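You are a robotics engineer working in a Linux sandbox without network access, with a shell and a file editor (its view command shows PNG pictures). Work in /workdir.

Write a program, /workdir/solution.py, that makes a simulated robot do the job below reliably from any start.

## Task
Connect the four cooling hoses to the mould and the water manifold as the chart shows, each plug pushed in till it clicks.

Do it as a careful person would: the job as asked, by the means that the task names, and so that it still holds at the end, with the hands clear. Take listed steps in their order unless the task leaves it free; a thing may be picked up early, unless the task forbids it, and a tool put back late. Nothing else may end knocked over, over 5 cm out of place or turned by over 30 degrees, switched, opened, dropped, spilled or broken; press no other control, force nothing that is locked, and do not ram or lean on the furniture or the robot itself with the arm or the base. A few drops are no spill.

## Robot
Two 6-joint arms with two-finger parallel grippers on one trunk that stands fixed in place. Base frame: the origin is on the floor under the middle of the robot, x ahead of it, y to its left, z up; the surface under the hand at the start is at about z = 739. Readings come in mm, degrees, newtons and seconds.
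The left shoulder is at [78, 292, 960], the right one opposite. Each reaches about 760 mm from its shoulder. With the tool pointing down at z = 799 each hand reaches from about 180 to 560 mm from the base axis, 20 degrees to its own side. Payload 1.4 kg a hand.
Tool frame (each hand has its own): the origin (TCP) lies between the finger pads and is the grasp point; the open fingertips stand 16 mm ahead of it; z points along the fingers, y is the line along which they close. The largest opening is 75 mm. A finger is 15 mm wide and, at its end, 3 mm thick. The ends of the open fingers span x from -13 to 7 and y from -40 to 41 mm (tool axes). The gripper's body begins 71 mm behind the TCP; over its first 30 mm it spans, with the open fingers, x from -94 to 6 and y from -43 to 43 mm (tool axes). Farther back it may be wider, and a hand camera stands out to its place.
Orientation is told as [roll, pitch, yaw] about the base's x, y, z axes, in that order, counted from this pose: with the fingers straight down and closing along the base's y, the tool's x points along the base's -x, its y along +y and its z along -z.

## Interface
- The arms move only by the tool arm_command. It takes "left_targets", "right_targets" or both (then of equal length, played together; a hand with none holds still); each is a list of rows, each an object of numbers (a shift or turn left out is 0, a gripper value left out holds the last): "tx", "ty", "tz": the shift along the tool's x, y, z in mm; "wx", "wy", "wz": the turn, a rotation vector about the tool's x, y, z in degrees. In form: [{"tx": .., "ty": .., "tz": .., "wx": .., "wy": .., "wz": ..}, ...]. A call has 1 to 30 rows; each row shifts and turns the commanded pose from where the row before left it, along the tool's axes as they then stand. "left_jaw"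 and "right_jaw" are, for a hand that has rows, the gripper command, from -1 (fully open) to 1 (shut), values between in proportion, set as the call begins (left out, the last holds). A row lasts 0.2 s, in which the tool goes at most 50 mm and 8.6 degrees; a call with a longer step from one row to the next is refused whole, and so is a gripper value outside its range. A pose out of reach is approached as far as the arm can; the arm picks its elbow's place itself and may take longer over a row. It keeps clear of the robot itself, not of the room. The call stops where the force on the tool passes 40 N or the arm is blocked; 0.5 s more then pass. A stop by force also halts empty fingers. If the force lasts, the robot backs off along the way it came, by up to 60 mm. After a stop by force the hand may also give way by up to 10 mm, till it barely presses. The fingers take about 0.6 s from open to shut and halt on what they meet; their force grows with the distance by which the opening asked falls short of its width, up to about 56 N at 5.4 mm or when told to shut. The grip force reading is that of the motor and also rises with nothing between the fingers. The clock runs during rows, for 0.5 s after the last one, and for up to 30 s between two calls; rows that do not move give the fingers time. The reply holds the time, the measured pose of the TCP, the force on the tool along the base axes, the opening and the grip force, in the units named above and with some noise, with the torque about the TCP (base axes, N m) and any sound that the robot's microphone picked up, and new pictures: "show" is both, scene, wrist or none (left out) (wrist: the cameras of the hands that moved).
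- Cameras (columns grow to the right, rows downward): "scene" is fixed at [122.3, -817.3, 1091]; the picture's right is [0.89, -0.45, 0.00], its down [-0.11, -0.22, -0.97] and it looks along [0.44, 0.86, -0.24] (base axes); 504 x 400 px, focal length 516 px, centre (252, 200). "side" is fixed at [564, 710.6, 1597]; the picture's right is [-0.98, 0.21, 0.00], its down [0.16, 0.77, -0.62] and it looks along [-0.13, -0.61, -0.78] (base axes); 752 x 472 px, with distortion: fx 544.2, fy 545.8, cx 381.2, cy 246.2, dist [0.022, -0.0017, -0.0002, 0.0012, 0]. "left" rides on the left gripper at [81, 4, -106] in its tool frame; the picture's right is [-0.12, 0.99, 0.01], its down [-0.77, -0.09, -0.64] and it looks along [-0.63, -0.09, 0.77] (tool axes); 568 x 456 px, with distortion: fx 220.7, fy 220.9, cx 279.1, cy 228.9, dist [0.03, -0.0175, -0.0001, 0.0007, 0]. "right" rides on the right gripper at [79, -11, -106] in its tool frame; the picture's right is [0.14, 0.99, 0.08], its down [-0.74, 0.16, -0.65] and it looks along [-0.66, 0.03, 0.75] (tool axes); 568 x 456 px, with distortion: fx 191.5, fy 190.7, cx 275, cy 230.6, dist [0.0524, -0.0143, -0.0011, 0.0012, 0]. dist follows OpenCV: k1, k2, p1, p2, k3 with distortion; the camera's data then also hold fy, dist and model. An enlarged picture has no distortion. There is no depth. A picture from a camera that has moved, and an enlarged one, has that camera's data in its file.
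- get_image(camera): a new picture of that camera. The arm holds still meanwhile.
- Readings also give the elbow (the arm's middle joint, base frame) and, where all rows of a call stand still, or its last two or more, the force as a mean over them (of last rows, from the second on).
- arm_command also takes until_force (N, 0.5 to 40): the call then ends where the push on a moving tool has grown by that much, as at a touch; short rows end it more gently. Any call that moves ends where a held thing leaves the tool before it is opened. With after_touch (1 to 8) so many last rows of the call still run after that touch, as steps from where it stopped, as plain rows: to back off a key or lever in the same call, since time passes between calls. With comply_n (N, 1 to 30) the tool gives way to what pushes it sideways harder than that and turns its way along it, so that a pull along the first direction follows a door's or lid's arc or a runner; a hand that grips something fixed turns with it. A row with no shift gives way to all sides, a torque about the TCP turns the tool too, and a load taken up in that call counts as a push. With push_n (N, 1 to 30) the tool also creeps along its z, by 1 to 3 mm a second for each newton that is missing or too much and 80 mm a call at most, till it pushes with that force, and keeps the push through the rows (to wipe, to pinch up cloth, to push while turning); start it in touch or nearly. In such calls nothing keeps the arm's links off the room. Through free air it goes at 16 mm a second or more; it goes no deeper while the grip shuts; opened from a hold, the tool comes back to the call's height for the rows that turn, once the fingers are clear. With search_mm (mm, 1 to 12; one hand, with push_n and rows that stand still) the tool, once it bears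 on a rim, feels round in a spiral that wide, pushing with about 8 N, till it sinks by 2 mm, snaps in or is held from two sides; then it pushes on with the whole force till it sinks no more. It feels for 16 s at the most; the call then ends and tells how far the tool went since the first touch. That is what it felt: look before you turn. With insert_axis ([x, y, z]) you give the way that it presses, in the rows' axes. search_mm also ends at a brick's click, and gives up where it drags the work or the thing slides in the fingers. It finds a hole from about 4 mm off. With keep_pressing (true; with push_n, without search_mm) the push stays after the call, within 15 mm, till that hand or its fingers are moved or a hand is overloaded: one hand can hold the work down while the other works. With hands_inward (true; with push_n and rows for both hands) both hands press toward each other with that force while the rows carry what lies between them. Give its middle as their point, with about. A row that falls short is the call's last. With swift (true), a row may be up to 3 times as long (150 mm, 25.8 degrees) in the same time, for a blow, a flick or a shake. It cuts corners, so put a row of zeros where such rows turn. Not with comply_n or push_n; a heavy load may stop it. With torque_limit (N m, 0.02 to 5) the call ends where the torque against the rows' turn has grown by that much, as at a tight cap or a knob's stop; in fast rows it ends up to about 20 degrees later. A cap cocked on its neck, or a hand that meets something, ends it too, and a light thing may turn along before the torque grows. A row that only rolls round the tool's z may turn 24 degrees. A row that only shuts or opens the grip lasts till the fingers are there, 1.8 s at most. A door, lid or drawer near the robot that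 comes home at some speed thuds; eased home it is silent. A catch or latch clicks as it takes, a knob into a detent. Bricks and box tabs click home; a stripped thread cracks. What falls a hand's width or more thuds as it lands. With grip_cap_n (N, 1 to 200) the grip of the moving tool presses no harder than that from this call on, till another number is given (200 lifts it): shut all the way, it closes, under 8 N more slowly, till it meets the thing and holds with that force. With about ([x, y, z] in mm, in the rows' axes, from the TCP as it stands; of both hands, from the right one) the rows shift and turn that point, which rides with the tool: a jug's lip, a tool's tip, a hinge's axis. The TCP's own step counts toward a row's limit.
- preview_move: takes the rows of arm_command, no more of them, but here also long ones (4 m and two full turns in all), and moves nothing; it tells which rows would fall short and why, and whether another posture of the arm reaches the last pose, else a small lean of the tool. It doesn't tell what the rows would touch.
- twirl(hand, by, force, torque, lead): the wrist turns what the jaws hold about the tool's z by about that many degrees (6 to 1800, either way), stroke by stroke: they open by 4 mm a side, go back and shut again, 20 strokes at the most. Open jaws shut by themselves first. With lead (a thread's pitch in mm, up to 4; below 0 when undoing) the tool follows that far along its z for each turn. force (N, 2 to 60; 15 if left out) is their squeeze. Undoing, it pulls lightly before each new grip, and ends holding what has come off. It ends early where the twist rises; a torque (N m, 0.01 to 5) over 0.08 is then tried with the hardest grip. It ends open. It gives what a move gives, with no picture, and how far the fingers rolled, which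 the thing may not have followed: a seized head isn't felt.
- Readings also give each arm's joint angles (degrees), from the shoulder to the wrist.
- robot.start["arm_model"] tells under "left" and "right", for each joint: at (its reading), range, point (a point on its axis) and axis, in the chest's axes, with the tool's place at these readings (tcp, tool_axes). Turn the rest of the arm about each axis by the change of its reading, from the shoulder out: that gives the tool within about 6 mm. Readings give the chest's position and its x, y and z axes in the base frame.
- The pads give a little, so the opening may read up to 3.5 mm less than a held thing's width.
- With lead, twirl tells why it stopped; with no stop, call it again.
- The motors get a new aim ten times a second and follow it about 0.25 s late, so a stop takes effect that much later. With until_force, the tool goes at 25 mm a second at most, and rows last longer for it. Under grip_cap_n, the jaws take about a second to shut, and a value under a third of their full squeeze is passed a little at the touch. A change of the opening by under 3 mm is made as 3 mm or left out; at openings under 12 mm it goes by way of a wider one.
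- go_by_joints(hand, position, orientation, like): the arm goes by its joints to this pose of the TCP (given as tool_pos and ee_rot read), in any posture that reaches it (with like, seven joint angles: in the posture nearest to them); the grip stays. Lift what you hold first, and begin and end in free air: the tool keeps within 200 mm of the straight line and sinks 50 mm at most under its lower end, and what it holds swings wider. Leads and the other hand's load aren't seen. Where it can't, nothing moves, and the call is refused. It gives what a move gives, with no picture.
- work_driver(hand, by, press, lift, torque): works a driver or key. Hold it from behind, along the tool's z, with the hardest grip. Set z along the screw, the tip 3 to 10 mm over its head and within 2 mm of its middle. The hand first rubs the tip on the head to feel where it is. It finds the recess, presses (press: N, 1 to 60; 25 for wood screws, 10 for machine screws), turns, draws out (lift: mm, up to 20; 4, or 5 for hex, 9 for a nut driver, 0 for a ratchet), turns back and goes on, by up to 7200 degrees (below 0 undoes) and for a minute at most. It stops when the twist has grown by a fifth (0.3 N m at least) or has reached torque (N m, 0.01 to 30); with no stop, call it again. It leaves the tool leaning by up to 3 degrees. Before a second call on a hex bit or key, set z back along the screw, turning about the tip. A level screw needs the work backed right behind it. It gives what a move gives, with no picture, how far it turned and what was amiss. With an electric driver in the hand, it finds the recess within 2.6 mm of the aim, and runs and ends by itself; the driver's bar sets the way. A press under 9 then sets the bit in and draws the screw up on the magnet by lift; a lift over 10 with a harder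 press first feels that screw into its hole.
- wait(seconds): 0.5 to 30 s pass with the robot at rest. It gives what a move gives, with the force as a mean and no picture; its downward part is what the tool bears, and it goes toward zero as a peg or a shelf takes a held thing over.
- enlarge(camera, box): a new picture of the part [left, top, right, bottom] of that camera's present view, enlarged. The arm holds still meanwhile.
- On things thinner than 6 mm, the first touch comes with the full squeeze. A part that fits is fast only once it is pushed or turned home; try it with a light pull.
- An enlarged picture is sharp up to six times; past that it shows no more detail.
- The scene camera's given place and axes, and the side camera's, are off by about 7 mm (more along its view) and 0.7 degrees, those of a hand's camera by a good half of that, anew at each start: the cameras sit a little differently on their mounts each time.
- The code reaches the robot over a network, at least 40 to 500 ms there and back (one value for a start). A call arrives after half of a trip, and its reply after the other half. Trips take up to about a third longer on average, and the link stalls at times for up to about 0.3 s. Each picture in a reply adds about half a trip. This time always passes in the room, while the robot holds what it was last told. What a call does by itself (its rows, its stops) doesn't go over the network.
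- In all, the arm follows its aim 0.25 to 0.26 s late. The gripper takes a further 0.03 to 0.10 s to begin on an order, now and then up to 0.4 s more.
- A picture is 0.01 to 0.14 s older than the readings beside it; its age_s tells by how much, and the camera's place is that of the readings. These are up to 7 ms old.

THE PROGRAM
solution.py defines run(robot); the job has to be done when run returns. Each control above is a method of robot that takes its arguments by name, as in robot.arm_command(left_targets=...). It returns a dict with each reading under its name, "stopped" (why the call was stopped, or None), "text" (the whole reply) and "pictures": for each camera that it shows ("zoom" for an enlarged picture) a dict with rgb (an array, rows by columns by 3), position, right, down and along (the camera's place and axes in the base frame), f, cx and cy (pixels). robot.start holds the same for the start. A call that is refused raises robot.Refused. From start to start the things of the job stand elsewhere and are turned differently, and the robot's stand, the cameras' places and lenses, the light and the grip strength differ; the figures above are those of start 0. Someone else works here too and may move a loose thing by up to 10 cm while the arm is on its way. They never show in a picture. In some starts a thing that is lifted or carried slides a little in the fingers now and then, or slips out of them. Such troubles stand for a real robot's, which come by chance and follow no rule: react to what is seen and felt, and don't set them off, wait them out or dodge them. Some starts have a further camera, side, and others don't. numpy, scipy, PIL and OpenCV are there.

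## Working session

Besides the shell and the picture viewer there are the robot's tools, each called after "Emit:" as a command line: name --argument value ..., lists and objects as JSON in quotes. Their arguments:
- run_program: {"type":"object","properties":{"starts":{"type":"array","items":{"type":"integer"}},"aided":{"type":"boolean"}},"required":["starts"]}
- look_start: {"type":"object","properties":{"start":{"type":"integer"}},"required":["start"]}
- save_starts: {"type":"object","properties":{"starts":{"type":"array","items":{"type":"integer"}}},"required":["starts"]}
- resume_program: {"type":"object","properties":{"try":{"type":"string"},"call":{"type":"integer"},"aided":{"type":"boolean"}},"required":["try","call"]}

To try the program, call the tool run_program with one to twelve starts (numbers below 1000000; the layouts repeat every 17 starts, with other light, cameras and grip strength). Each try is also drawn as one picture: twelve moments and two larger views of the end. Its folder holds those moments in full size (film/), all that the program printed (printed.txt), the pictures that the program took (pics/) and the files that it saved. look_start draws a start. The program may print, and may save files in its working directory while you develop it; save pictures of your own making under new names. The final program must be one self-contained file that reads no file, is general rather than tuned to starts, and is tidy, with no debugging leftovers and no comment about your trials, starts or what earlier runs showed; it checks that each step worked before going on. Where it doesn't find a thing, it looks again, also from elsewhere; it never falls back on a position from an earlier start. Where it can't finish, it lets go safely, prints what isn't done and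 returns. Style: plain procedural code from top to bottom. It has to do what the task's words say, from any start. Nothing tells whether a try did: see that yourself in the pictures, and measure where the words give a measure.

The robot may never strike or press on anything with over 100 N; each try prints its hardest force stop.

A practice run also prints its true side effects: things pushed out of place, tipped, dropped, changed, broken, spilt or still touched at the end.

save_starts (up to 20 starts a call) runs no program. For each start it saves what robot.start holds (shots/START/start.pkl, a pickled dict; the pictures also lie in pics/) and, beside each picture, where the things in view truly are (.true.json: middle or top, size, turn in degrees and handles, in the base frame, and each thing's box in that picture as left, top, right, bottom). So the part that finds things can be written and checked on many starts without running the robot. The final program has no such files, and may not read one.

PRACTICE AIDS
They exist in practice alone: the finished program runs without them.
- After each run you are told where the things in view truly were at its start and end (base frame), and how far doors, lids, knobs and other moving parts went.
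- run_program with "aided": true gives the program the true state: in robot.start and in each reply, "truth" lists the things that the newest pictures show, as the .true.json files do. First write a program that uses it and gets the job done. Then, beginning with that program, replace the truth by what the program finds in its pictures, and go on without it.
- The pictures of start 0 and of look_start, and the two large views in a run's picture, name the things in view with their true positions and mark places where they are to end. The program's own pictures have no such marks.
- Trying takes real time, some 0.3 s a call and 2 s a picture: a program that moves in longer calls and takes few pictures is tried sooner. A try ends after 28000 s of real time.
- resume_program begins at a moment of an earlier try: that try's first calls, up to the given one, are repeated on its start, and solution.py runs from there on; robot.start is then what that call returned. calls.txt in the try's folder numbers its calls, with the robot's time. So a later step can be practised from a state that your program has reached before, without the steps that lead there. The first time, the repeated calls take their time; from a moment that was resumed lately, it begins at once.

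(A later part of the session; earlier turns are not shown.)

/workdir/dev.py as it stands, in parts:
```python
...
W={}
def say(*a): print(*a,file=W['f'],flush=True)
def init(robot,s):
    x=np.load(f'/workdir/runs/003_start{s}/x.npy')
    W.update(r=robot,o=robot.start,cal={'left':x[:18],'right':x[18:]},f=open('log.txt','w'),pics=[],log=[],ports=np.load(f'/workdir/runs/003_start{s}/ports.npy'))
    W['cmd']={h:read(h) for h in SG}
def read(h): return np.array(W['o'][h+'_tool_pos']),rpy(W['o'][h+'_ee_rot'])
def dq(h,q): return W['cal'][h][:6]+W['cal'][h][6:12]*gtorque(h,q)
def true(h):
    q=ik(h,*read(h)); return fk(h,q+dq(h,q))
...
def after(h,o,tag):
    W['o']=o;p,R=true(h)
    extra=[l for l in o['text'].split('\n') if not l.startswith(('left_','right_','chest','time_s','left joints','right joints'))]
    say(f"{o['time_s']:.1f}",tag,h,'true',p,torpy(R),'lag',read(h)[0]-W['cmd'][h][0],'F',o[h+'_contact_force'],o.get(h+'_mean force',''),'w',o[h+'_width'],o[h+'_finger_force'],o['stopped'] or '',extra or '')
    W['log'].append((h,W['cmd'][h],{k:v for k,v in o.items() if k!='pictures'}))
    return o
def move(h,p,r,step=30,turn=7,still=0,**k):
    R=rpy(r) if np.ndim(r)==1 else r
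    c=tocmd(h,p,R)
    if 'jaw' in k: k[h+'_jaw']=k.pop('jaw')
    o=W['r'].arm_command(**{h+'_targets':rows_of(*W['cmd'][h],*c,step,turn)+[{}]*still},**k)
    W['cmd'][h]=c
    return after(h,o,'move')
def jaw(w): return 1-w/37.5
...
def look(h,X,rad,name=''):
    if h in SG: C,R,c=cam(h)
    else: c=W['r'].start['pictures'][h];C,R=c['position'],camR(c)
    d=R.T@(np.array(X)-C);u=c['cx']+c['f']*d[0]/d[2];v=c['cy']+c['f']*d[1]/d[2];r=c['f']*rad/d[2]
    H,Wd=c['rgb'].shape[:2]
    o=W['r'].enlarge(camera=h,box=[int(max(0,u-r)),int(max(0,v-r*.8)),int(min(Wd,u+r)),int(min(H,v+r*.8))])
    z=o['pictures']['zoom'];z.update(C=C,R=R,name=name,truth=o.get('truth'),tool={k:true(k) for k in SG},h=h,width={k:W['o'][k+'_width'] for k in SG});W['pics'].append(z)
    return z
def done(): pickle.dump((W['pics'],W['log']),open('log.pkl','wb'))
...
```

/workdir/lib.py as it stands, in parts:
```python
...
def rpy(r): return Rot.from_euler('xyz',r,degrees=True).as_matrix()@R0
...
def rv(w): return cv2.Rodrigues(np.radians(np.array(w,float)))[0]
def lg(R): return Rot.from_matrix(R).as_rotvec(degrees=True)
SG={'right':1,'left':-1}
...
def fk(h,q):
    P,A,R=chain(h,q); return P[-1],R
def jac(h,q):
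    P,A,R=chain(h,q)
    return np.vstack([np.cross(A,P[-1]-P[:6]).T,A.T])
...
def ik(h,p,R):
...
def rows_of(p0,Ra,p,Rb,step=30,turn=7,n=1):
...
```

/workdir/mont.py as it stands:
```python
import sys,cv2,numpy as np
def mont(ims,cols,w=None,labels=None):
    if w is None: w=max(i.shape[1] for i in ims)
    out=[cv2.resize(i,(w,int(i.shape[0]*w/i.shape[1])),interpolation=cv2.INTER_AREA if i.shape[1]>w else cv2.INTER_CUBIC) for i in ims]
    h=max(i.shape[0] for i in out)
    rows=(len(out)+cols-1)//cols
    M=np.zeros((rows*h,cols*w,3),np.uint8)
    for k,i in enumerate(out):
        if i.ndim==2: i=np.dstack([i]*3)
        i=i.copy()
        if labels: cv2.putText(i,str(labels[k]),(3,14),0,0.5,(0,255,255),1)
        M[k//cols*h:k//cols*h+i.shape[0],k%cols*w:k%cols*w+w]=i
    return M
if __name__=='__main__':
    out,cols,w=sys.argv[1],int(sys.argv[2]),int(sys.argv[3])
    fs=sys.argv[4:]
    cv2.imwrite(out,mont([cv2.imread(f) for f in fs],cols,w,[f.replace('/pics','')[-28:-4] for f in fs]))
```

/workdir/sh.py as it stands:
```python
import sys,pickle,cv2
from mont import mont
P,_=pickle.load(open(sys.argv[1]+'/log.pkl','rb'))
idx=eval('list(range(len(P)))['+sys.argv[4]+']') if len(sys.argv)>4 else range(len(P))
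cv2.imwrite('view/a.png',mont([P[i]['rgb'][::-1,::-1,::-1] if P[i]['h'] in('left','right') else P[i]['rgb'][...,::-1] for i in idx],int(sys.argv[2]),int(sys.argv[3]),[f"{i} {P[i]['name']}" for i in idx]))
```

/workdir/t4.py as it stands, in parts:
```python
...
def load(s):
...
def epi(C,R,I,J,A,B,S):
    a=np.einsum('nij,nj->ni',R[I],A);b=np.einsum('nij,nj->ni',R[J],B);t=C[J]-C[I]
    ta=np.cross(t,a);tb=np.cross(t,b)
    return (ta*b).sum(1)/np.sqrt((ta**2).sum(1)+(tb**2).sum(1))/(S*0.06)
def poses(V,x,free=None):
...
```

View /workdir/view/a.png

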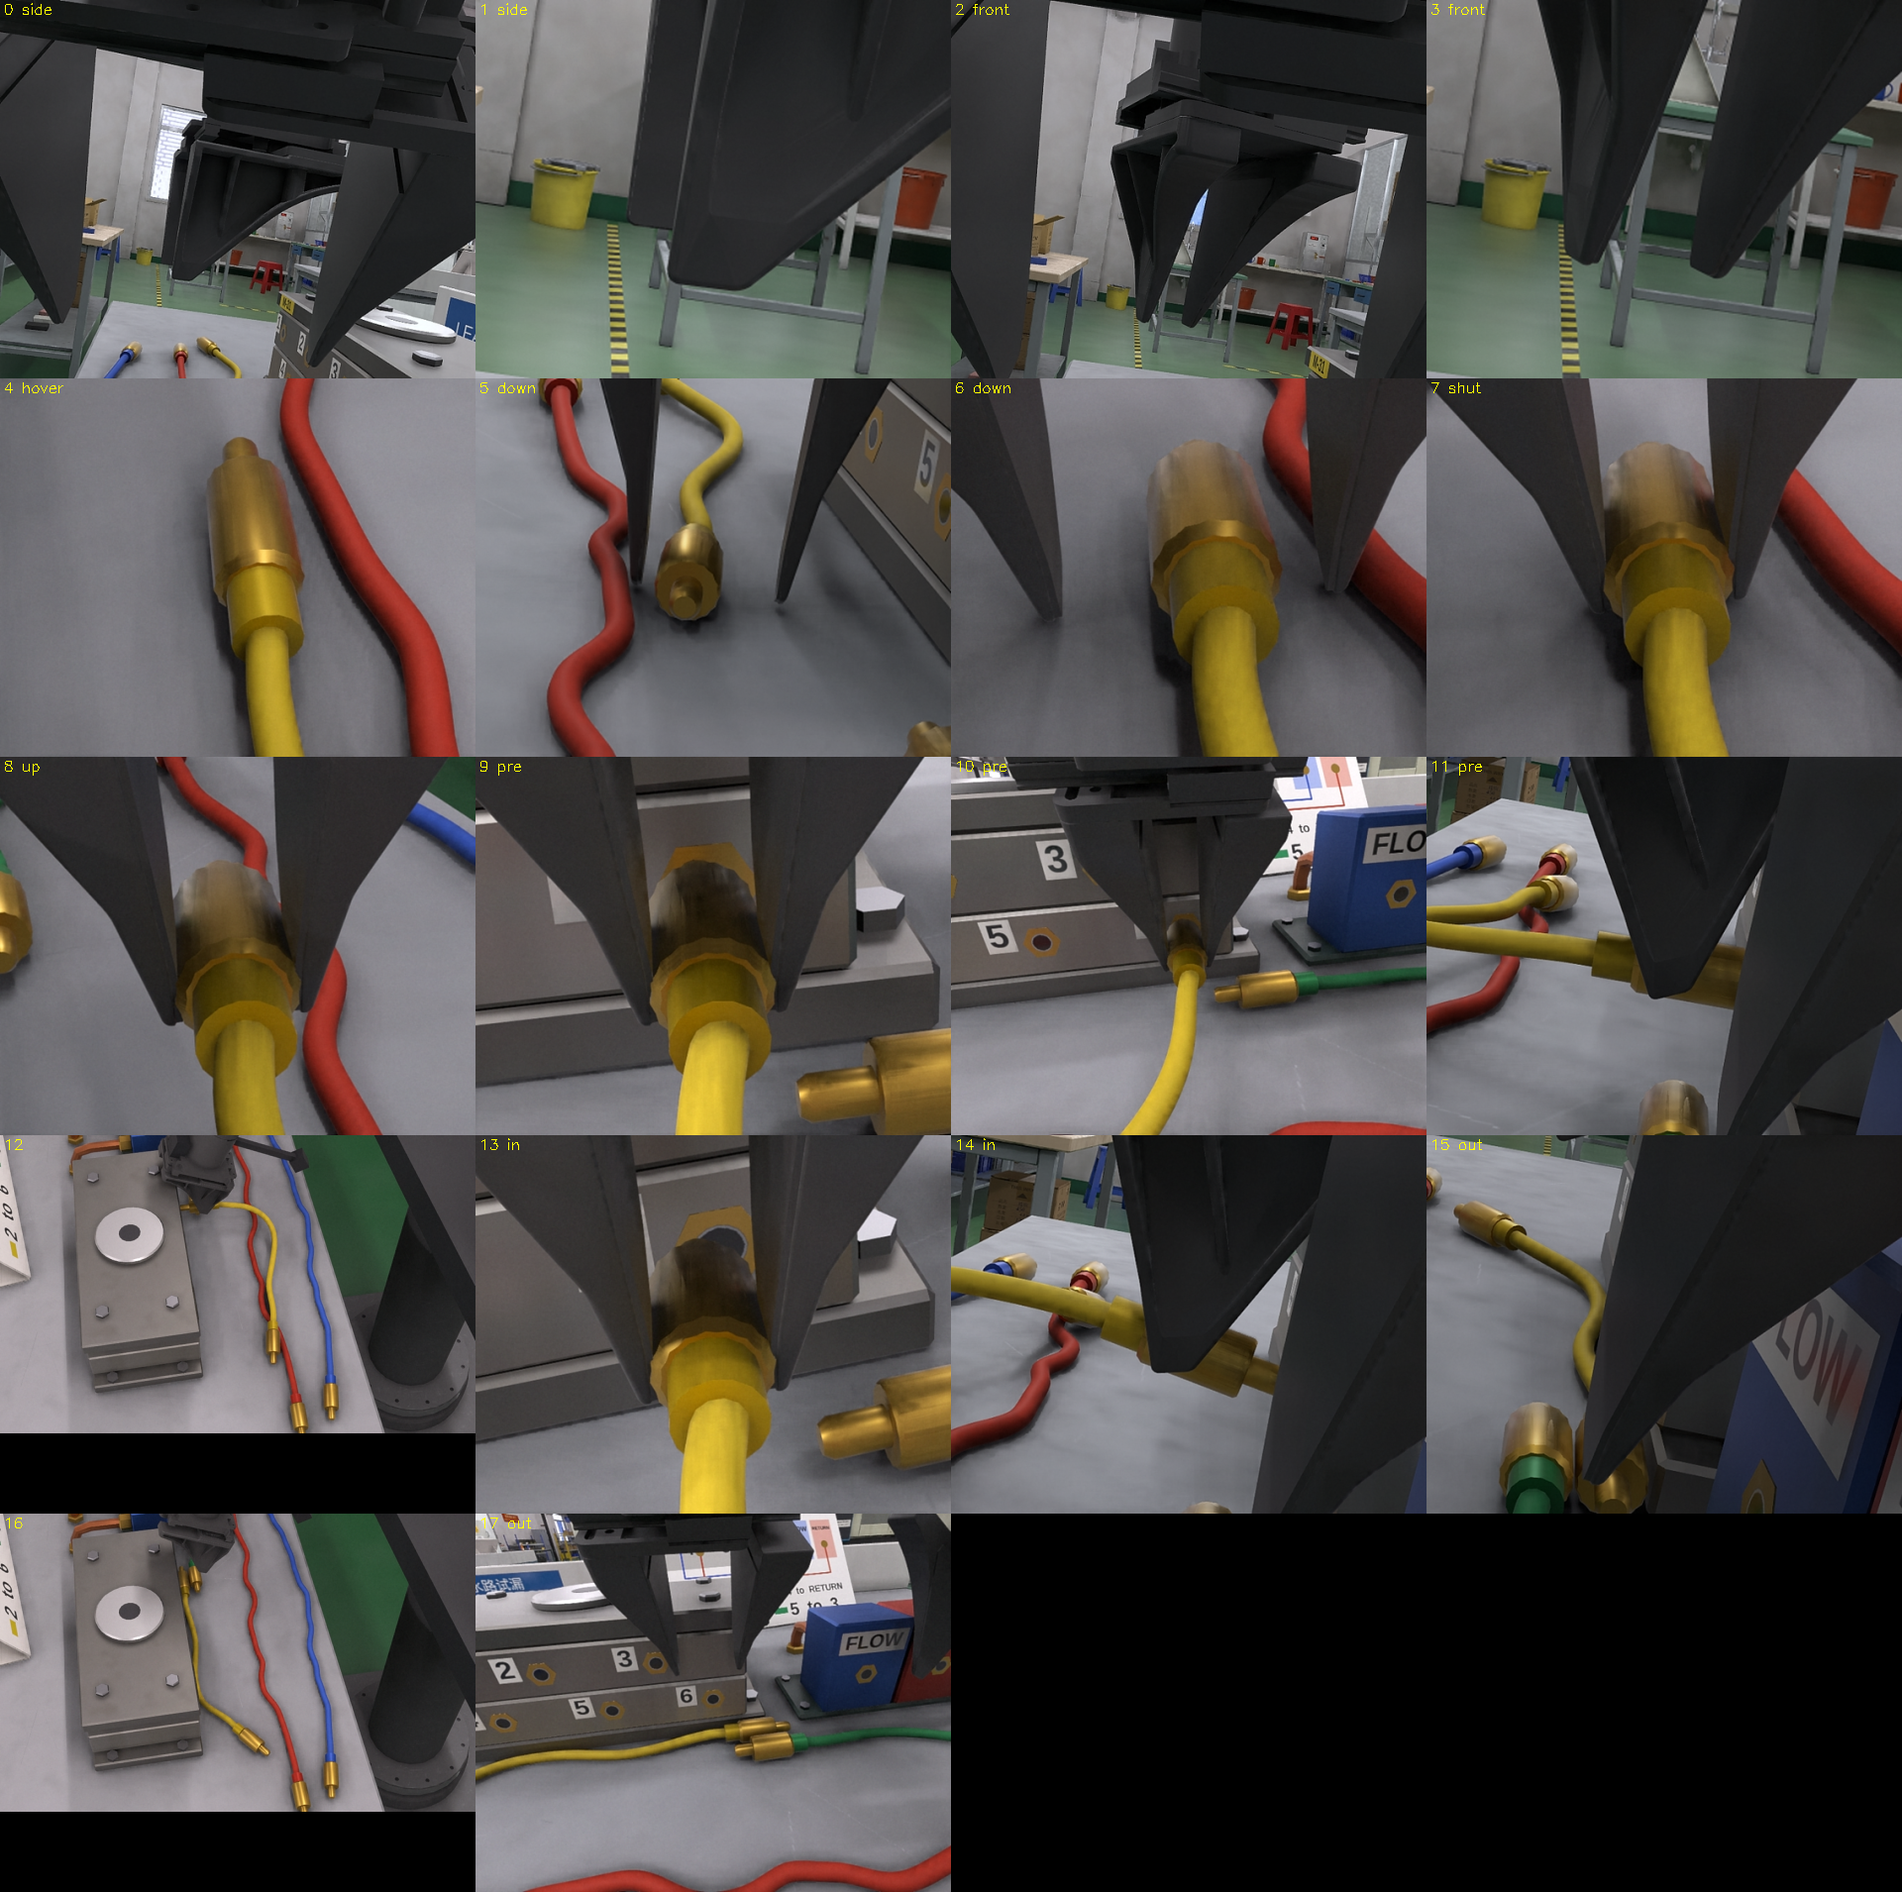

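```bash
cd /workdir; cat > t7.py <<'E'
from dev import *
from mont import mont
P,L=pickle.load(open('runs/004_start0/log.pkl','rb'))
def proj(z,X):
    d=(np.atleast_2d(X)-z['C'])@z['R'];return d[:,:2]/d[:,2:]*z['f']+[z['cx']-.5,z['cy']-.5]
ims=[]
for i in (0,1,3,4,5,6):
    z=P[i];im=z['rgb'][...,::-1].copy()
    def line(X,c): cv2.polylines(im,[np.round(proj(z,np.array(X))).astype(np.int32)],False,c)
    if i>3:
        c=np.array([421,112,748.4]);d=np.array([-7,-26,0])/27;e=np.cross(d,[0,0,1])
        for t,r in((-29,7.5),(-19,9.5),(14,9.5),(29,4)):
            line([c+t*d+r*(np.cos(a)*e+np.sin(a)*np.array([0,0,1])) for a in np.linspace(0,6.29,30)],(255,255,0))
    p,R=z['tool']['left'];w=z['width']['left']/2
    for y in(-w,w):
        for zz in (16,10,0,-10,-20,-30,-40,-50,-60,-71): line([p+R@[7,y,zz],p+R@[-13 if zz>-15 else -50,y,zz]],(0,255,0))
        for x in (7,0,-10,-20,-30,-40,-50):line([p+R@[x,y,16],p+R@[x,y,-71]],(0,255,255) if x==0 else (0,255,0))
        if i<2: break
    ims.append(im[::-1,::-1])
cv2.imwrite('view/a.png',mont(ims,3,620))
Q=[];T=[]
for h,cmd,o in L:
    if h=='left' and 36<o['time_s']<55:
        q=ik(h,np.array(o[h+'_tool_pos']),rpy(o[h+'_ee_rot']));J=jac(h,q)
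        Q.append(np.radians(q-ik(h,*cmd)));T.append(J.T@np.r_[np.array(o['left_mean force'])/1000,o['left_ft_torque']])
Q,T=np.array(Q),np.array(T);print(np.c_[np.degrees(Q),T]);print([np.polyfit(Q[:,j],T[:,j],1) for j in range(6)])
E
python3 t7.py
```

```text
[[-0.26 -0.39  0.12  1.04 -0.54  0.14 -0.12  0.47  1.67  1.17 -0.04  0.2 ]
 [-0.35 -0.69  0.48  1.44 -0.3   0.22 -0.37 -0.43  0.74  0.63  0.03  0.1 ]
 [-0.53 -0.96  0.75  2.01 -0.26  0.2  -0.64  0.06  2.01  1.45  0.05  0.18]
 [-0.64 -1.18  0.93  2.66 -0.06  0.24 -0.62 -0.73  1.48  1.22  0.07  0.18]
 [-0.76 -1.41  1.06  3.36  0.12  0.28 -0.73 -0.49  1.92  1.6   0.01  0.18]
 [-0.85 -1.48  0.95  4.34  0.35  0.4  -1.05 -0.89  1.95  1.66  0.14  0.15]
 [-1.   -1.73  1.22  4.86  0.43  0.34 -1.2  -1.22  1.86  1.67  0.18  0.14]
 [-1.1  -1.9   1.28  5.66  0.65  0.4  -1.49 -1.74  1.73  1.73  0.22  0.18]
 [-1.18 -2.05  1.26  6.52  0.86  0.48 -1.63 -1.56  2.2   2.08  0.28  0.22]
 [-1.29 -2.29  1.51  7.09  1.08  0.48 -1.69 -1.82  2.11  2.09  0.31  0.19]
 [-1.37 -2.36  1.38  8.15  1.37  0.55 -2.03 -1.71  2.57  2.59  0.42  0.22]
 [-1.43 -2.51  1.48  8.85  1.63  0.87 -1.99 -2.23  2.43  2.58  0.37  0.21]
 [-1.6  -2.71  1.59  9.6   1.65  0.89 -2.02 -2.57  2.16  2.49  0.37  0.21]
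 [-1.68 -2.85  1.67 10.33  1.89  0.93 -2.35 -2.61  2.42  2.75  0.41  0.28]
 [-1.75 -2.93  1.62 11.24  2.11  1.05 -2.34 -2.52  2.66  3.06  0.5   0.32]
 [-1.83 -3.1   1.75 11.95  2.34  1.09 -2.49 -3.1   2.46  3.06  0.48  0.31]]
[array([86.58,  0.24]), array([69.66,  0.88]), array([45.39,  1.08]), array([11.12,  0.79]), array([10.85,  0.08]), array([8.4 , 0.13])]
```

View /workdir/view/a.png

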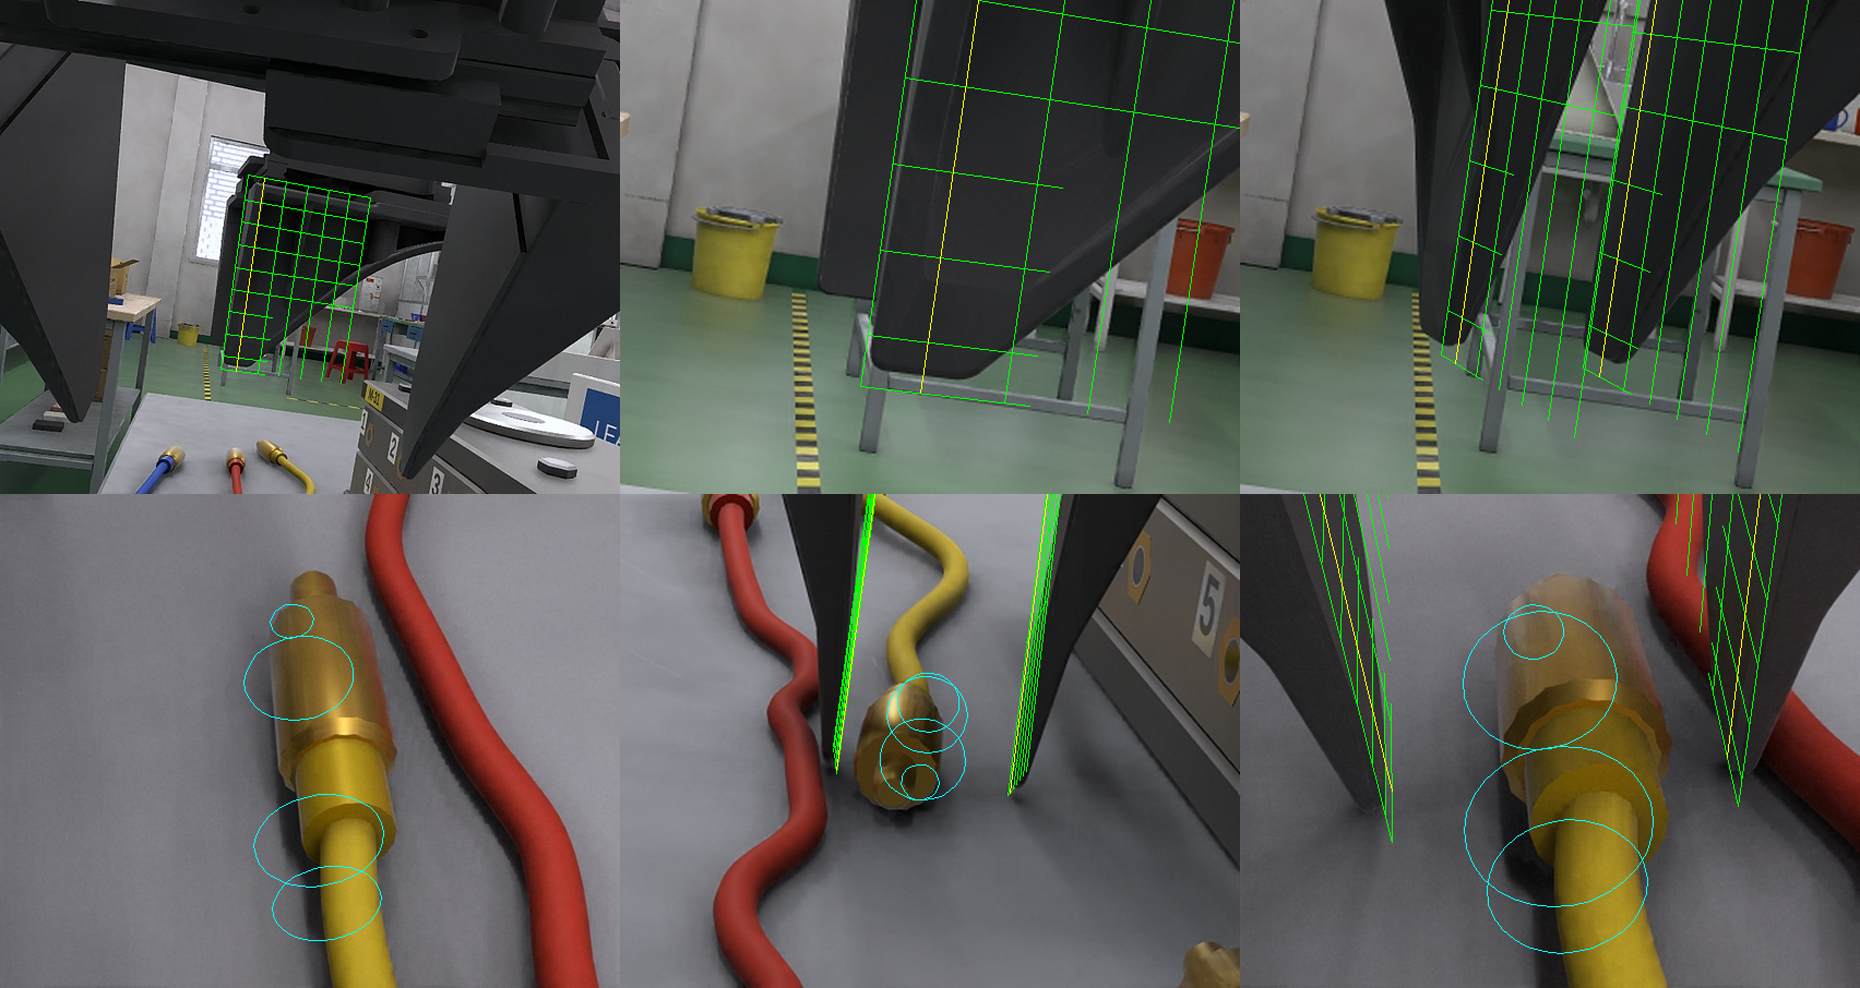

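```bash
cd /workdir; cat > t8.py <<'E'
from t4 import *
from mont import mont
s=0
V,*_=load(s);x=np.load(f'runs/003_start{s}/x.npy');C,R,_=poses(V,x)
log,fixed,st=pickle.load(open(f'runs/003_start{s}/log.pkl','rb'));P=np.load(f'runs/003_start{s}/ports.npy')
sc=1.042;M=rv([0,0,-4.27]);O=(P[2]+P[3])/2;O[2]=739
def box(x0,x1,y0,y1,z0,z1):
    c=np.array([[x,y,z] for x in(x0,x1) for y in(y0,y1) for z in(z0,z1)])
    return [c[[a,b]] for a in range(8) for b in range(a) if (c[a]!=c[b]).sum()==1]
m=-278.5/sc
E=box(-3,133,-140,140,95,109)+box(-3,133,-140,140,0,14)+box(0,130,-125,125,14,95)+box(0,50,m-68,m+68,6,92)+box(-4,60,m-92,m+92,0,6)
ims=[]
for i in (3,10,15,20,33,45):
    z=log[i]['zoom'];im=cv2.resize(z['rgb'][...,::-1],None,fx=2,fy=2,interpolation=cv2.INTER_CUBIC)
    for e in E:
        d=(O+sc*e@M.T-C[i])@R[i];u=2*(d[:,:2]/d[:,2:]*z['f']+[z['cx'],z['cy']])+.5
        if (d[:,2]>10).all(): cv2.polylines(im,[np.round(u).astype(np.int32)],False,(0,255,0))
    ims.append(im[::-1,::-1][:620])
cv2.imwrite('view/a.png',mont(ims,2,950))
E
python3 t8.py
```

```text
(no output)
```

View /workdir/view/a.png

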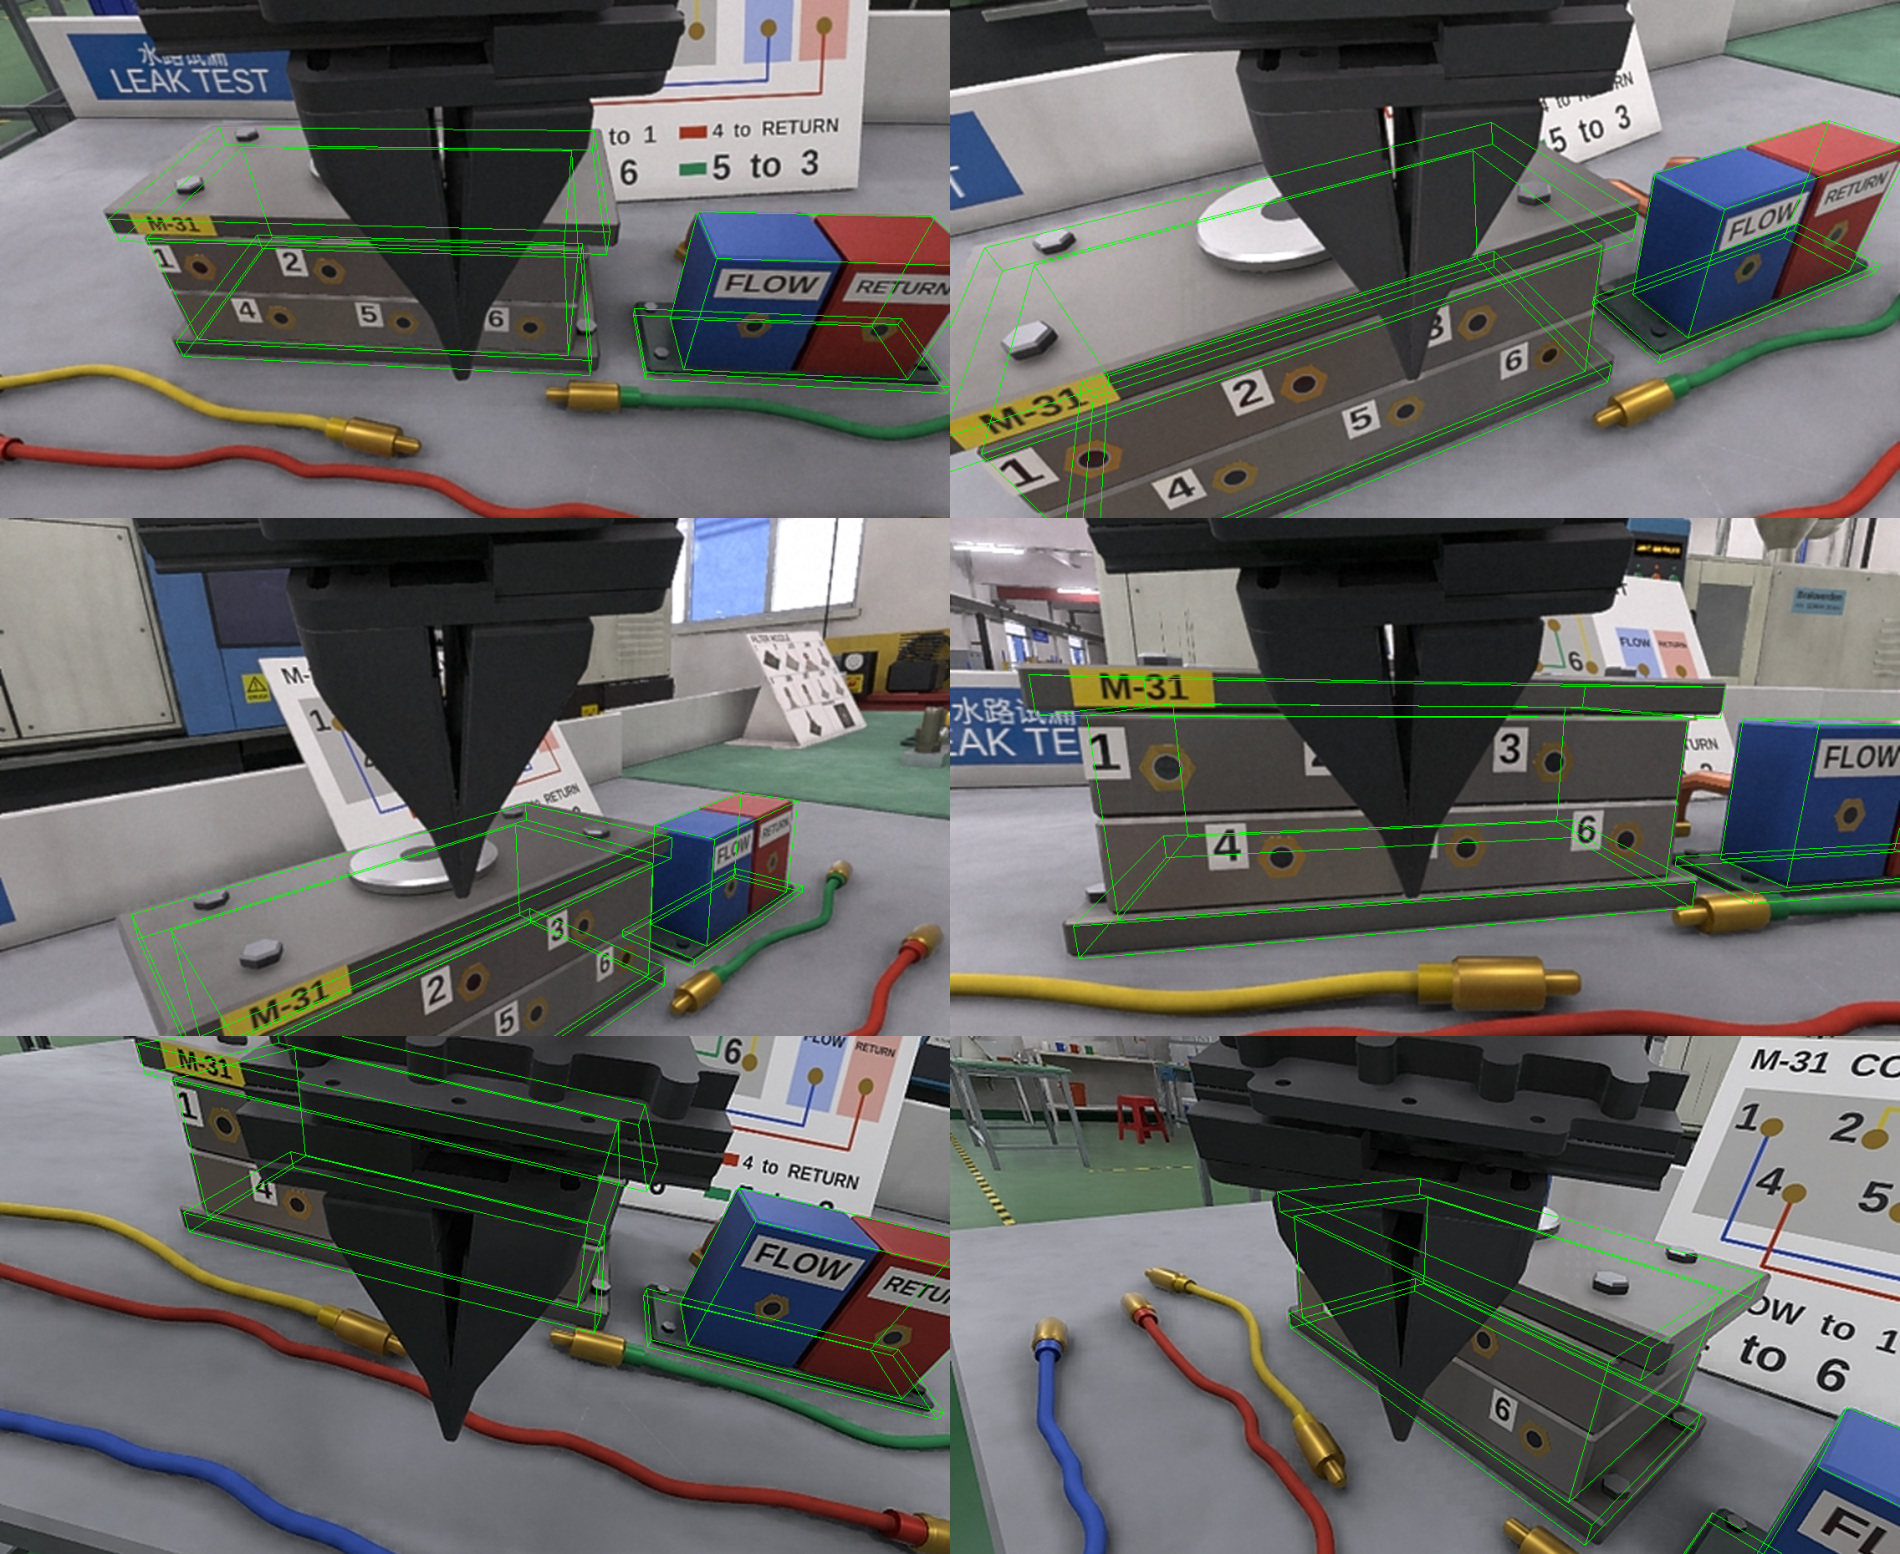

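```bash
cd /workdir; cat > t9.py <<'E'
from t4 import *
import scipy.sparse as sp
NP=6+6+6+6+6+3
def pose(v,k,n):
    p0,R_0=fk(v['h'],v['q']);g=v['g']
    p1,R1=fk(v['h'],v['q']+k[:6]+k[12:18]*g+k[18:24]*np.tanh(g/0.15)+n)
    c=p1+R1@R_0.T@(v['c']-p0)+R1@k[6:9];R=R1@rv(k[9:12])@R_0.T@v['Rc']
    B=rv(k[27:30]);b=np.array([60,-300*SG[v['h']],920])
    return b+B@(c-b)+k[24:27],B@R
def fit(s,sig,x0=None,sub=None,noise=[.05,.03,.03,.06,.06,.06],shift=0):
    V,I,J,A,B,S=load(s);n=len(V)
    x=np.zeros(2*NP+6*n);xo=np.load(f'runs/003_start{s}/x.npy')
    mean=x.copy()
    for a in (0,1):
        x[a*NP:a*NP+6]=xo[a*18:a*18+6];x[a*NP+6:a*NP+12]=xo[a*18+12:a*18+18]
        mean[a*NP+12:a*NP+24]=x[a*NP+12:a*NP+24]=[0,.045,.045,.15,.15,0,0,0,0,.2,.2,0]
    sg=np.r_[sig,sig,np.tile(noise,n)]
    for it in range(10):
        C=np.zeros((n,3));R=np.zeros((n,3,3));G=np.zeros((6*n,len(x)))
        for i,v in enumerate(V):
            a=NP*(v['h']=='right');idx=np.r_[a:a+NP,2*NP+6*i:2*NP+6*i+6];z=x[idx]
            C[i],R[i]=pose(v,z[:NP],z[NP:])
            if it in (0,5):
              v['G']=np.zeros((6,len(idx)))
              for j in range(len(idx)):
                y=z.copy();y[j]+=1e-2;c,r=pose(v,y[:NP],y[NP:]);v['G'][:,j]=np.r_[c-C[i],lg(r@R[i].T)]/1e-2
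            G[6*i:6*i+6,idx]=v['G']
        C2=np.r_[C,C];R2=np.r_[R,R];r=epi(C2,R2,I,J+n,A,B,S);cols=[];vals=[]
        for side,K in enumerate((I,J)):
            for j in range(6):
                c,rr=C2.copy(),R2.copy();e=np.eye(3)[j%3]*1e-3
                if j<3:c[side*n:side*n+n]+=e
                else: rr[side*n:side*n+n]=rv(e)@R
                vals.append((epi(c,rr,I,J+n,A,B,S)-r)/1e-3);cols.append(6*K+j)
        w=np.sqrt(1/(1+(r/(3 if it<3 else 1))**2)**2)*0.7
        Jm=sp.csr_matrix((np.concatenate(vals)*np.tile(w,12),(np.tile(np.arange(len(r)),12),np.concatenate(cols))),shape=(len(r),6*n))
        H=G.T@(Jm.T@Jm).toarray()@G+np.diag(1/sg**2)
        x-=np.linalg.solve(H,G.T@(Jm.T@(w*r))+(x-mean)/sg**2)
    sd=np.sqrt(np.diag(np.linalg.inv(H)));on=np.array(sig)>1e-3
    print(s,'med',np.median(abs(r)).round(3),'prior chi2',(((x-mean)/sg)**2).sum().round(),'noise',100*x[2*NP:].reshape(-1,6).std(0))
    print(x[:NP][on]);print(x[NP:2*NP][on]);print('sd',sd[:NP][on])
    return x,C,R
z=1e-4
if __name__=='__main__':
  for s in (0,7,13):
    fit(s,[2]*6+[4]*3+[.4]*3+[z,.05,.05,.2,.2,z]+[z,z,z,.2,.2,z]+[z]*9)
    fit(s,[2]*6+[4]*3+[.4]*3+[z,.05,.05,.2,.2,z]+[z,z,z,.2,.2,z]+[5,5,5,.5,.5,z]+[z]*3)
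E
time python3 t9.py
```

```text
0 med 0.42 prior chi2 128.0 noise [5.76 1.63 1.28 2.17 3.37 2.85]
[-0.83  0.45 -0.51  1.2  -0.15 -1.16  4.93  0.15 -2.5  -0.25 -0.19 -0.04  0.04  0.01  0.22  0.23  0.16  0.3 ]
[-1.09  0.06  0.34  2.29 -0.56 -0.96 -0.83 -1.99 -4.2   0.01  0.02  0.01  0.05  0.02  0.25  0.28  0.19  0.16]
sd [0.03 0.08 0.12 0.05 0.03 0.38 0.17 0.88 0.22 0.02 0.04 0.38 0.01 0.03 0.08 0.17 0.05 0.06]
0 med 0.418 prior chi2 102.0 noise [5.74 1.19 0.93 1.83 1.95 2.39]
[-0.74  0.25 -0.57  1.14 -0.14 -1.2   5.05 -0.   -1.83 -0.26 -0.25 -0.03  0.04  0.02  0.22  0.19  0.17  0.2  -0.89  0.79  0.89  0.07  0.16]
[-0.92  0.06  0.27  2.47 -0.63 -0.88 -1.41 -1.46 -4.71  0.    0.01  0.    0.04  0.01  0.19  0.27  0.19  0.17  0.9  -0.77 -0.89 -0.17 -0.17]
sd [0.61 0.1  0.13 0.05 0.03 0.38 0.18 0.88 0.25 0.03 0.04 0.38 0.01 0.03 0.08 0.17 0.05 0.06 4.76 3.54 3.9  0.31 0.36]
7 med 0.435 prior chi2 161.0 noise [5.76 1.88 1.45 2.72 4.39 3.31]
[-1.68  0.23 -0.04 -1.35  1.07 -1.16 -0.44 -1.88  3.18  0.17 -0.16  0.02  0.05  0.    0.28  0.17  0.07  0.17]
[-1.74  0.55  0.12  3.48  1.81  0.64 -7.03 -1.63  3.9   0.13 -0.22  0.07  0.05  0.02  0.42  0.29  0.12  0.26]
sd [0.03 0.08 0.13 0.05 0.03 0.38 0.18 0.84 0.23 0.03 0.04 0.38 0.01 0.03 0.08 0.17 0.05 0.06]
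7 med 0.431 prior chi2 114.0 noise [5.57 1.19 0.99 1.91 2.85 2.64]
[-1.33  0.29 -0.08 -1.52  1.09 -1.11 -0.12 -1.77  4.54  0.19 -0.22 -0.    0.04  0.03  0.26  0.16  0.09  0.15 -1.65  0.05  2.3   0.06 -0.04]
[-1.47  0.26 -0.02  3.79  1.74  0.64 -7.84 -1.5   2.59  0.05 -0.29  0.08  0.04  0.01  0.32  0.21  0.15  0.2   1.67 -0.06 -2.29 -0.3   0.04]
sd [0.61 0.1  0.13 0.05 0.03 0.38 0.18 0.85 0.26 0.03 0.04 0.38 0.01 0.03 0.08 0.17 0.05 0.06 4.76 3.54 3.9  0.31 0.36]
13 med 0.466 prior chi2 189.0 noise [7.32 2.28 1.22 2.33 3.81 3.12]
[ 0.59  0.28 -0.19  1.87  1.54  1.48 -2.07  3.92 -0.82  0.3  -0.17 -0.1   0.04  0.04  0.21  0.23  0.11  0.25]
[ 0.85  0.33 -0.44  1.61  2.14  1.61  0.39  2.64 -3.51 -0.15  0.4  -0.01  0.04  0.02  0.31  0.09  0.17  0.19]
sd [0.03 0.08 0.13 0.05 0.03 0.38 0.19 0.88 0.22 0.03 0.04 0.38 0.01 0.03 0.08 0.17 0.05 0.06]
13 med 0.467 prior chi2 165.0 noise [7.17 1.93 1.17 2.31 2.5  2.84]
[ 0.4  -0.11 -0.25  1.93  1.52  1.46 -2.12  4.03 -0.82  0.29 -0.24 -0.1   0.04  0.03  0.23  0.16  0.12  0.11  0.61 -0.07 -0.47  0.03  0.37]
[ 0.67  0.54 -0.33  1.56  2.11  1.62  0.34  2.63 -3.54 -0.16  0.49 -0.01  0.04  0.02  0.28  0.17  0.16  0.24 -0.55  0.11  0.44  0.03 -0.35]
sd [0.61 0.1  0.13 0.05 0.03 0.38 0.2  0.88 0.26 0.03 0.04 0.38 0.01 0.03 0.08 0.17 0.05 0.06 4.76 3.54 3.9  0.31 0.36]
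real	0m8.406s
user	0m13.307s
sys	0m0.120s
```

```bash
cd /workdir; cat >> dev.py <<'E'
KP=np.array([80,80,80,10,10,10.])
def qtrue(h):
    q=ik(h,*read(h)); return q+dq(h,q)
def qgo(h,Q,tag='q',**k):
    """Q: list of commanded joint vectors (true-frame), one row each"""
    rows=[];c=W['cmd'][h]
    for q in Q:
        n=fk(h,q-dq(h,q));rows+=rows_of(*c,*n,49,8.5);c=n
    if 'jaw' in k: k[h+'_jaw']=k.pop('jaw')
    o=W['r'].arm_command(**{h+'_targets':rows},**k);W['cmd'][h]=c
    return after(h,o,tag)
def lean(h,q,F,at=None):
    J=jac(h,q);p=fk(h,q)[0]
    return np.degrees(J.T@np.r_[F,np.cross((p if at is None else at)-p,F)]/1000/KP)
E
cat > solution.py <<'E'
import sys; sys.path.insert(0,'/workdir')
from dev import *
def run(robot):
    init(robot,0)
    try: go()
    finally: done()
def go():
    L,Rr='left','right';PI=-33
    c=np.array([414.5,105,748.4]);d=np.array([-7,-26,0])/27;yaw=-105
    move(L,c+[0,0,35],[0,0,-15]);look(L,c,36,'side')
    move(L,c+[0,0,35],[0,0,-15],jaw=1,still=3);look(L,true(L)[0]-[0,0,10],30,'tip')
    move(Rr,[395,-150,830],[0,-30,80]);look(Rr,[350,120,860],130,'cam')
    g=c-10*d+[0,0,7]
    move(L,g+[0,0,60],[0,PI,yaw],jaw=jaw(32))
    look(L,c,50,'hover')
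    move(L,g+[0,0,15],[0,PI,yaw],step=10)
    for z in (0,-3,-6,-9): move(L,g+[0,0,z],[0,PI,yaw],still=2)
    move(L,g+[0,0,1],[0,PI,yaw],still=2)
    look(L,c,35,'down')
    move(L,g+[0,0,1],[0,PI,yaw],jaw=1,still=4)
    move(L,g+[0,0,50],[0,PI,yaw],step=10)
    look(L,true(L)[0],35,'up')
    P=W['ports'][5];M=rv([0,0,-4.3]);n=M[:,0];R=rpy([0,PI,-4.3])
    t=lambda x,y=0,z=0:P+M@[-40-x,y,7+z]
    move(L,t(25)+[0,0,15],R,step=10)
    move(L,t(10),R,step=5,still=2)
    q=ik(L,t(10),R)
    rng=np.random.default_rng(0)
    for amp,hold,N in((0,1,1),(1,1,12),(2,1,12),(1,2,8),(.7,2,8)):
        for rep in range(4):
            q1=q+np.array([.6,.6,-.6,.8,.8,.8])*(-1)**rep
            Q=[q1]*3
            for i in range(N): Q+=[q+amp*np.array([.6,.9,.9,.8,.8,.8])*(1-.75*i/N)*(-1)**i]*hold
            qgo(L,Q+[q,q],'#');say('dither',amp,hold,N,qtrue(L)-q,true(L)[0]-t(10))
    look(L,true(L)[0],35,'pre');look(L,true(L)[0],110,'pre');look(Rr,true(L)[0],70,'pre')
E
```

```text
(no output)
```

Emit:
run_program --starts '[0]' --aided true

```text
start 0: the program ran to its end; ended at 110 s after 43 calls; force stops 0; side effects: cw yellow b is still touched; picture: runs/005_start0/film.png
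truly, at the start (base frame, mm): blue hose middle [311.0, 59.0, 744.0]; blue hose plug middle [349.0, 340.0, 748.0], turned -16.0 degrees; blue hose plug middle [307.0, -226.0, 748.0], turned -180.0 degrees; red hose middle [389.0, 82.0, 744.0]; red hose plug middle [412.0, 356.0, 748.0], turned -4.0 degrees; red hose plug middle [363.0, -192.0, 748.0], turned 167.0 degrees; yellow hose middle [457.0, 258.0, 745.0]; yellow hose plug middle [455.0, 404.0, 748.0], turned -164.0 degrees; yellow hose plug middle [421.0, 112.0, 748.0], turned -14.0 degrees; green hose middle [445.0, -163.0, 745.0]; green hose plug middle [456.0, -22.0, 748.0], turned 177.0 degrees; green hose plug middle [450.0, -303.0, 748.0], turned 7.0 degrees
truly, at the end (base frame, mm): blue hose middle [311.0, 59.0, 744.0]; blue hose plug middle [351.0, 340.0, 748.0], turned -16.0 degrees; blue hose plug middle [309.0, -226.0, 748.0], turned -179.0 degrees; red hose middle [374.0, 83.0, 744.0]; red hose plug middle [393.0, 357.0, 748.0], turned -13.0 degrees; red hose plug middle [363.0, -192.0, 748.0], turned 174.0 degrees; yellow hose middle [371.0, 106.0, 762.0]; yellow hose plug middle [387.0, 248.0, 750.0], turned -55.0 degrees; yellow hose plug middle [447.0, 21.0, 777.0], turned 111.0 degrees; green hose middle [445.0, -163.0, 745.0]; green hose plug middle [456.0, -22.0, 748.0], turned 177.0 degrees; green hose plug middle [450.0, -303.0, 748.0], turned 7.0 degrees; cooling chart middle [823.0, -122.0, 866.0], turned -84.0 degrees
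```

```bash
cd /workdir; D=$(ls -d runs/* | tail -1); grep -v '#' $D/log.txt; python3 sh.py $D 3 568; tail -3 $D/calls.txt
```

```text
2.6 move left true [401.16 114.23 808.17] [  2.16   2.51 -13.07] lag [-13.81   9.2   24.28] F [-10.1, 5.1, 8.3]  w 75.0 0.0  
4.5 move left true [408.62 117.98 808.45] [  2.92   1.51 -12.88] lag [-6.31 13.1  24.68] F [-4.7, 2.9, 10.6] [-4.86, 3.46, 10.32] w 0.0 40.8  
7.8 move right true [ 395.96 -151.04  832.22] [ -0.33 -30.06  79.96] lag [ 1.11 -1.05  2.34] F [-2.3, 0.2, 0.2]  w 75.0 0.0  
11.3 move left true [416.76 115.01 815.05] [  -0.02  -32.89 -104.92] lag [-0.28  0.34 -0.36] F [-0.2, 0.3, -0.2]  w 31.9 0.1  
13.0 move left true [417.37 113.66 772.29] [   0.19  -32.9  -105.13] lag [ 0.35 -1.    1.9 ] F [1.1, 0.3, 1.6]  w 31.9 0.2  
14.2 move left true [418.01 114.17 758.59] [   0.39  -32.9  -105.12] lag [ 0.98 -0.48  3.21] F [-1.0, -0.3, 0.7] [-0.36, 0.41, 1.24] w 31.9 0.1  
15.4 move left true [418.19 114.17 755.07] [   0.39  -32.9  -105.12] lag [ 1.17 -0.48  2.69] F [-0.8, -0.2, 0.3] [-0.96, -0.51, 0.98] w 31.9 0.1  
16.6 move left true [418.58 114.06 753.95] [   0.39  -33.   -105.12] lag [ 1.55 -0.57  4.58] F [-1.9, 0.6, 2.8] [-2.04, 0.94, 3.01] w 31.9 0.3  
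17.8 move left true [418.48 113.87 753.75] [   0.39  -33.   -105.12] lag [ 1.44 -0.77  7.36] F [-1.3, 0.5, 3.6] [-0.31, 0.78, 3.53] w 31.9 0.4  
18.9 move left true [416.02 114.7  754.44] [  -0.29  -32.88 -104.74] lag [-1.01  0.02 -1.98] F [-0.2, -0.5, -1.1] [0.61, -0.23, -1.5] w 31.9 0.0  
20.8 move left true [415.54 114.91 755.24] [   0.    -32.89 -104.93] lag [-1.51  0.22 -1.18] F [0.2, -1.1, -0.2] [0.31, -0.32, -0.19] w 17.4 55.6  
22.4 move left true [413.95 116.16 800.98] [  -0.9   -32.86 -104.54] lag [-3.12  1.45 -4.51] F [1.2, 0.1, -1.2]  w 17.4 55.6  
26.4 move left true [413.54  17.4  799.39] [  0.53 -33.17  -5.06] lag [-0.33  1.88 -0.4 ] F [-2.7, 4.9, 0.5]  w 17.4 56.0  
28.3 move left true [428.    15.94 784.74] [  0.72 -33.04  -5.04] lag [-0.81  1.53 -0.06] F [-1.4, 0.8, 0.7] [-2.48, 2.08, 0.2] w 17.4 56.1  
dither 0 1 1 [ 0.08  0.24 -0.37  0.29 -0.12  0.47] [ 1.03  0.77 -0.39]
dither 0 1 1 [-0.12  0.18  0.43 -0.57 -0.32  0.35] [-0.85  1.   -2.57]
dither 0 1 1 [ 0.11  0.43  0.02 -0.23 -0.    0.56] [ 0.24  1.49 -3.07]
dither 0 1 1 [-0.1  -0.05  0.52 -0.53 -0.36  0.4 ] [-0.73  1.29 -1.27]
dither 1 1 12 [-0.07  0.03 -0.02  0.15 -0.12  0.18] [-0.56  0.3  -0.26]
dither 1 1 12 [-0.1   0.18  0.19 -0.1  -0.11  0.37] [-1.36  0.82 -2.15]
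dither 1 1 12 [-0.04  0.04  0.45 -0.58 -0.12  0.29] [-0.55  0.8  -1.68]
dither 1 1 12 [ 0.    0.03 -0.02  0.12 -0.07  0.42] [-0.16  0.79 -0.27]
dither 2 1 12 [-0.12 -0.11  0.06 -0.13 -0.17  0.17] [ 0.04 -0.51  0.8 ]
dither 2 1 12 [-0.01 -0.02 -0.   -0.04 -0.34  0.15] [0.75 0.67 0.41]
dither 2 1 12 [-0.08  0.1  -0.27  0.19 -0.1   0.06] [ 0.32 -0.71  0.3 ]
dither 2 1 12 [-0.15  0.01  0.   -0.06 -0.36  0.11] [ 0.04 -0.21  0.21]
dither 1 2 8 [ 0.04 -0.19  0.25  0.07 -0.25  0.21] [-0.33  1.88  0.35]
dither 1 2 8 [ 0.   -0.06  0.32 -0.43  0.02  0.27] [-0.16  0.29 -0.49]
dither 1 2 8 [-0.   -0.02  0.25 -0.6  -0.26  0.42] [ 1.04  0.36 -0.12]
dither 1 2 8 [-0.11  0.19  0.32 -0.46 -0.15  0.1 ] [-0.96  0.31 -2.37]
dither 0.7 2 8 [ 0.07 -0.03  0.09 -0.03 -0.1   0.34] [ 0.25  1.18 -0.07]
dither 0.7 2 8 [ 0.03  0.13 -0.25  0.33 -0.02  0.25] [ 0.13  0.49 -0.27]
dither 0.7 2 8 [-0.09  0.07 -0.21  0.48 -0.21  0.02] [-0.66  0.4  -0.05]
dither 0.7 2 8 [-0.13  0.24 -0.05 -0.14 -0.15  0.25] [-0.28 -0.39 -1.39]
41 109.9 s enlarge
42 110.0 s enlarge
43 110.1 s enlarge
```

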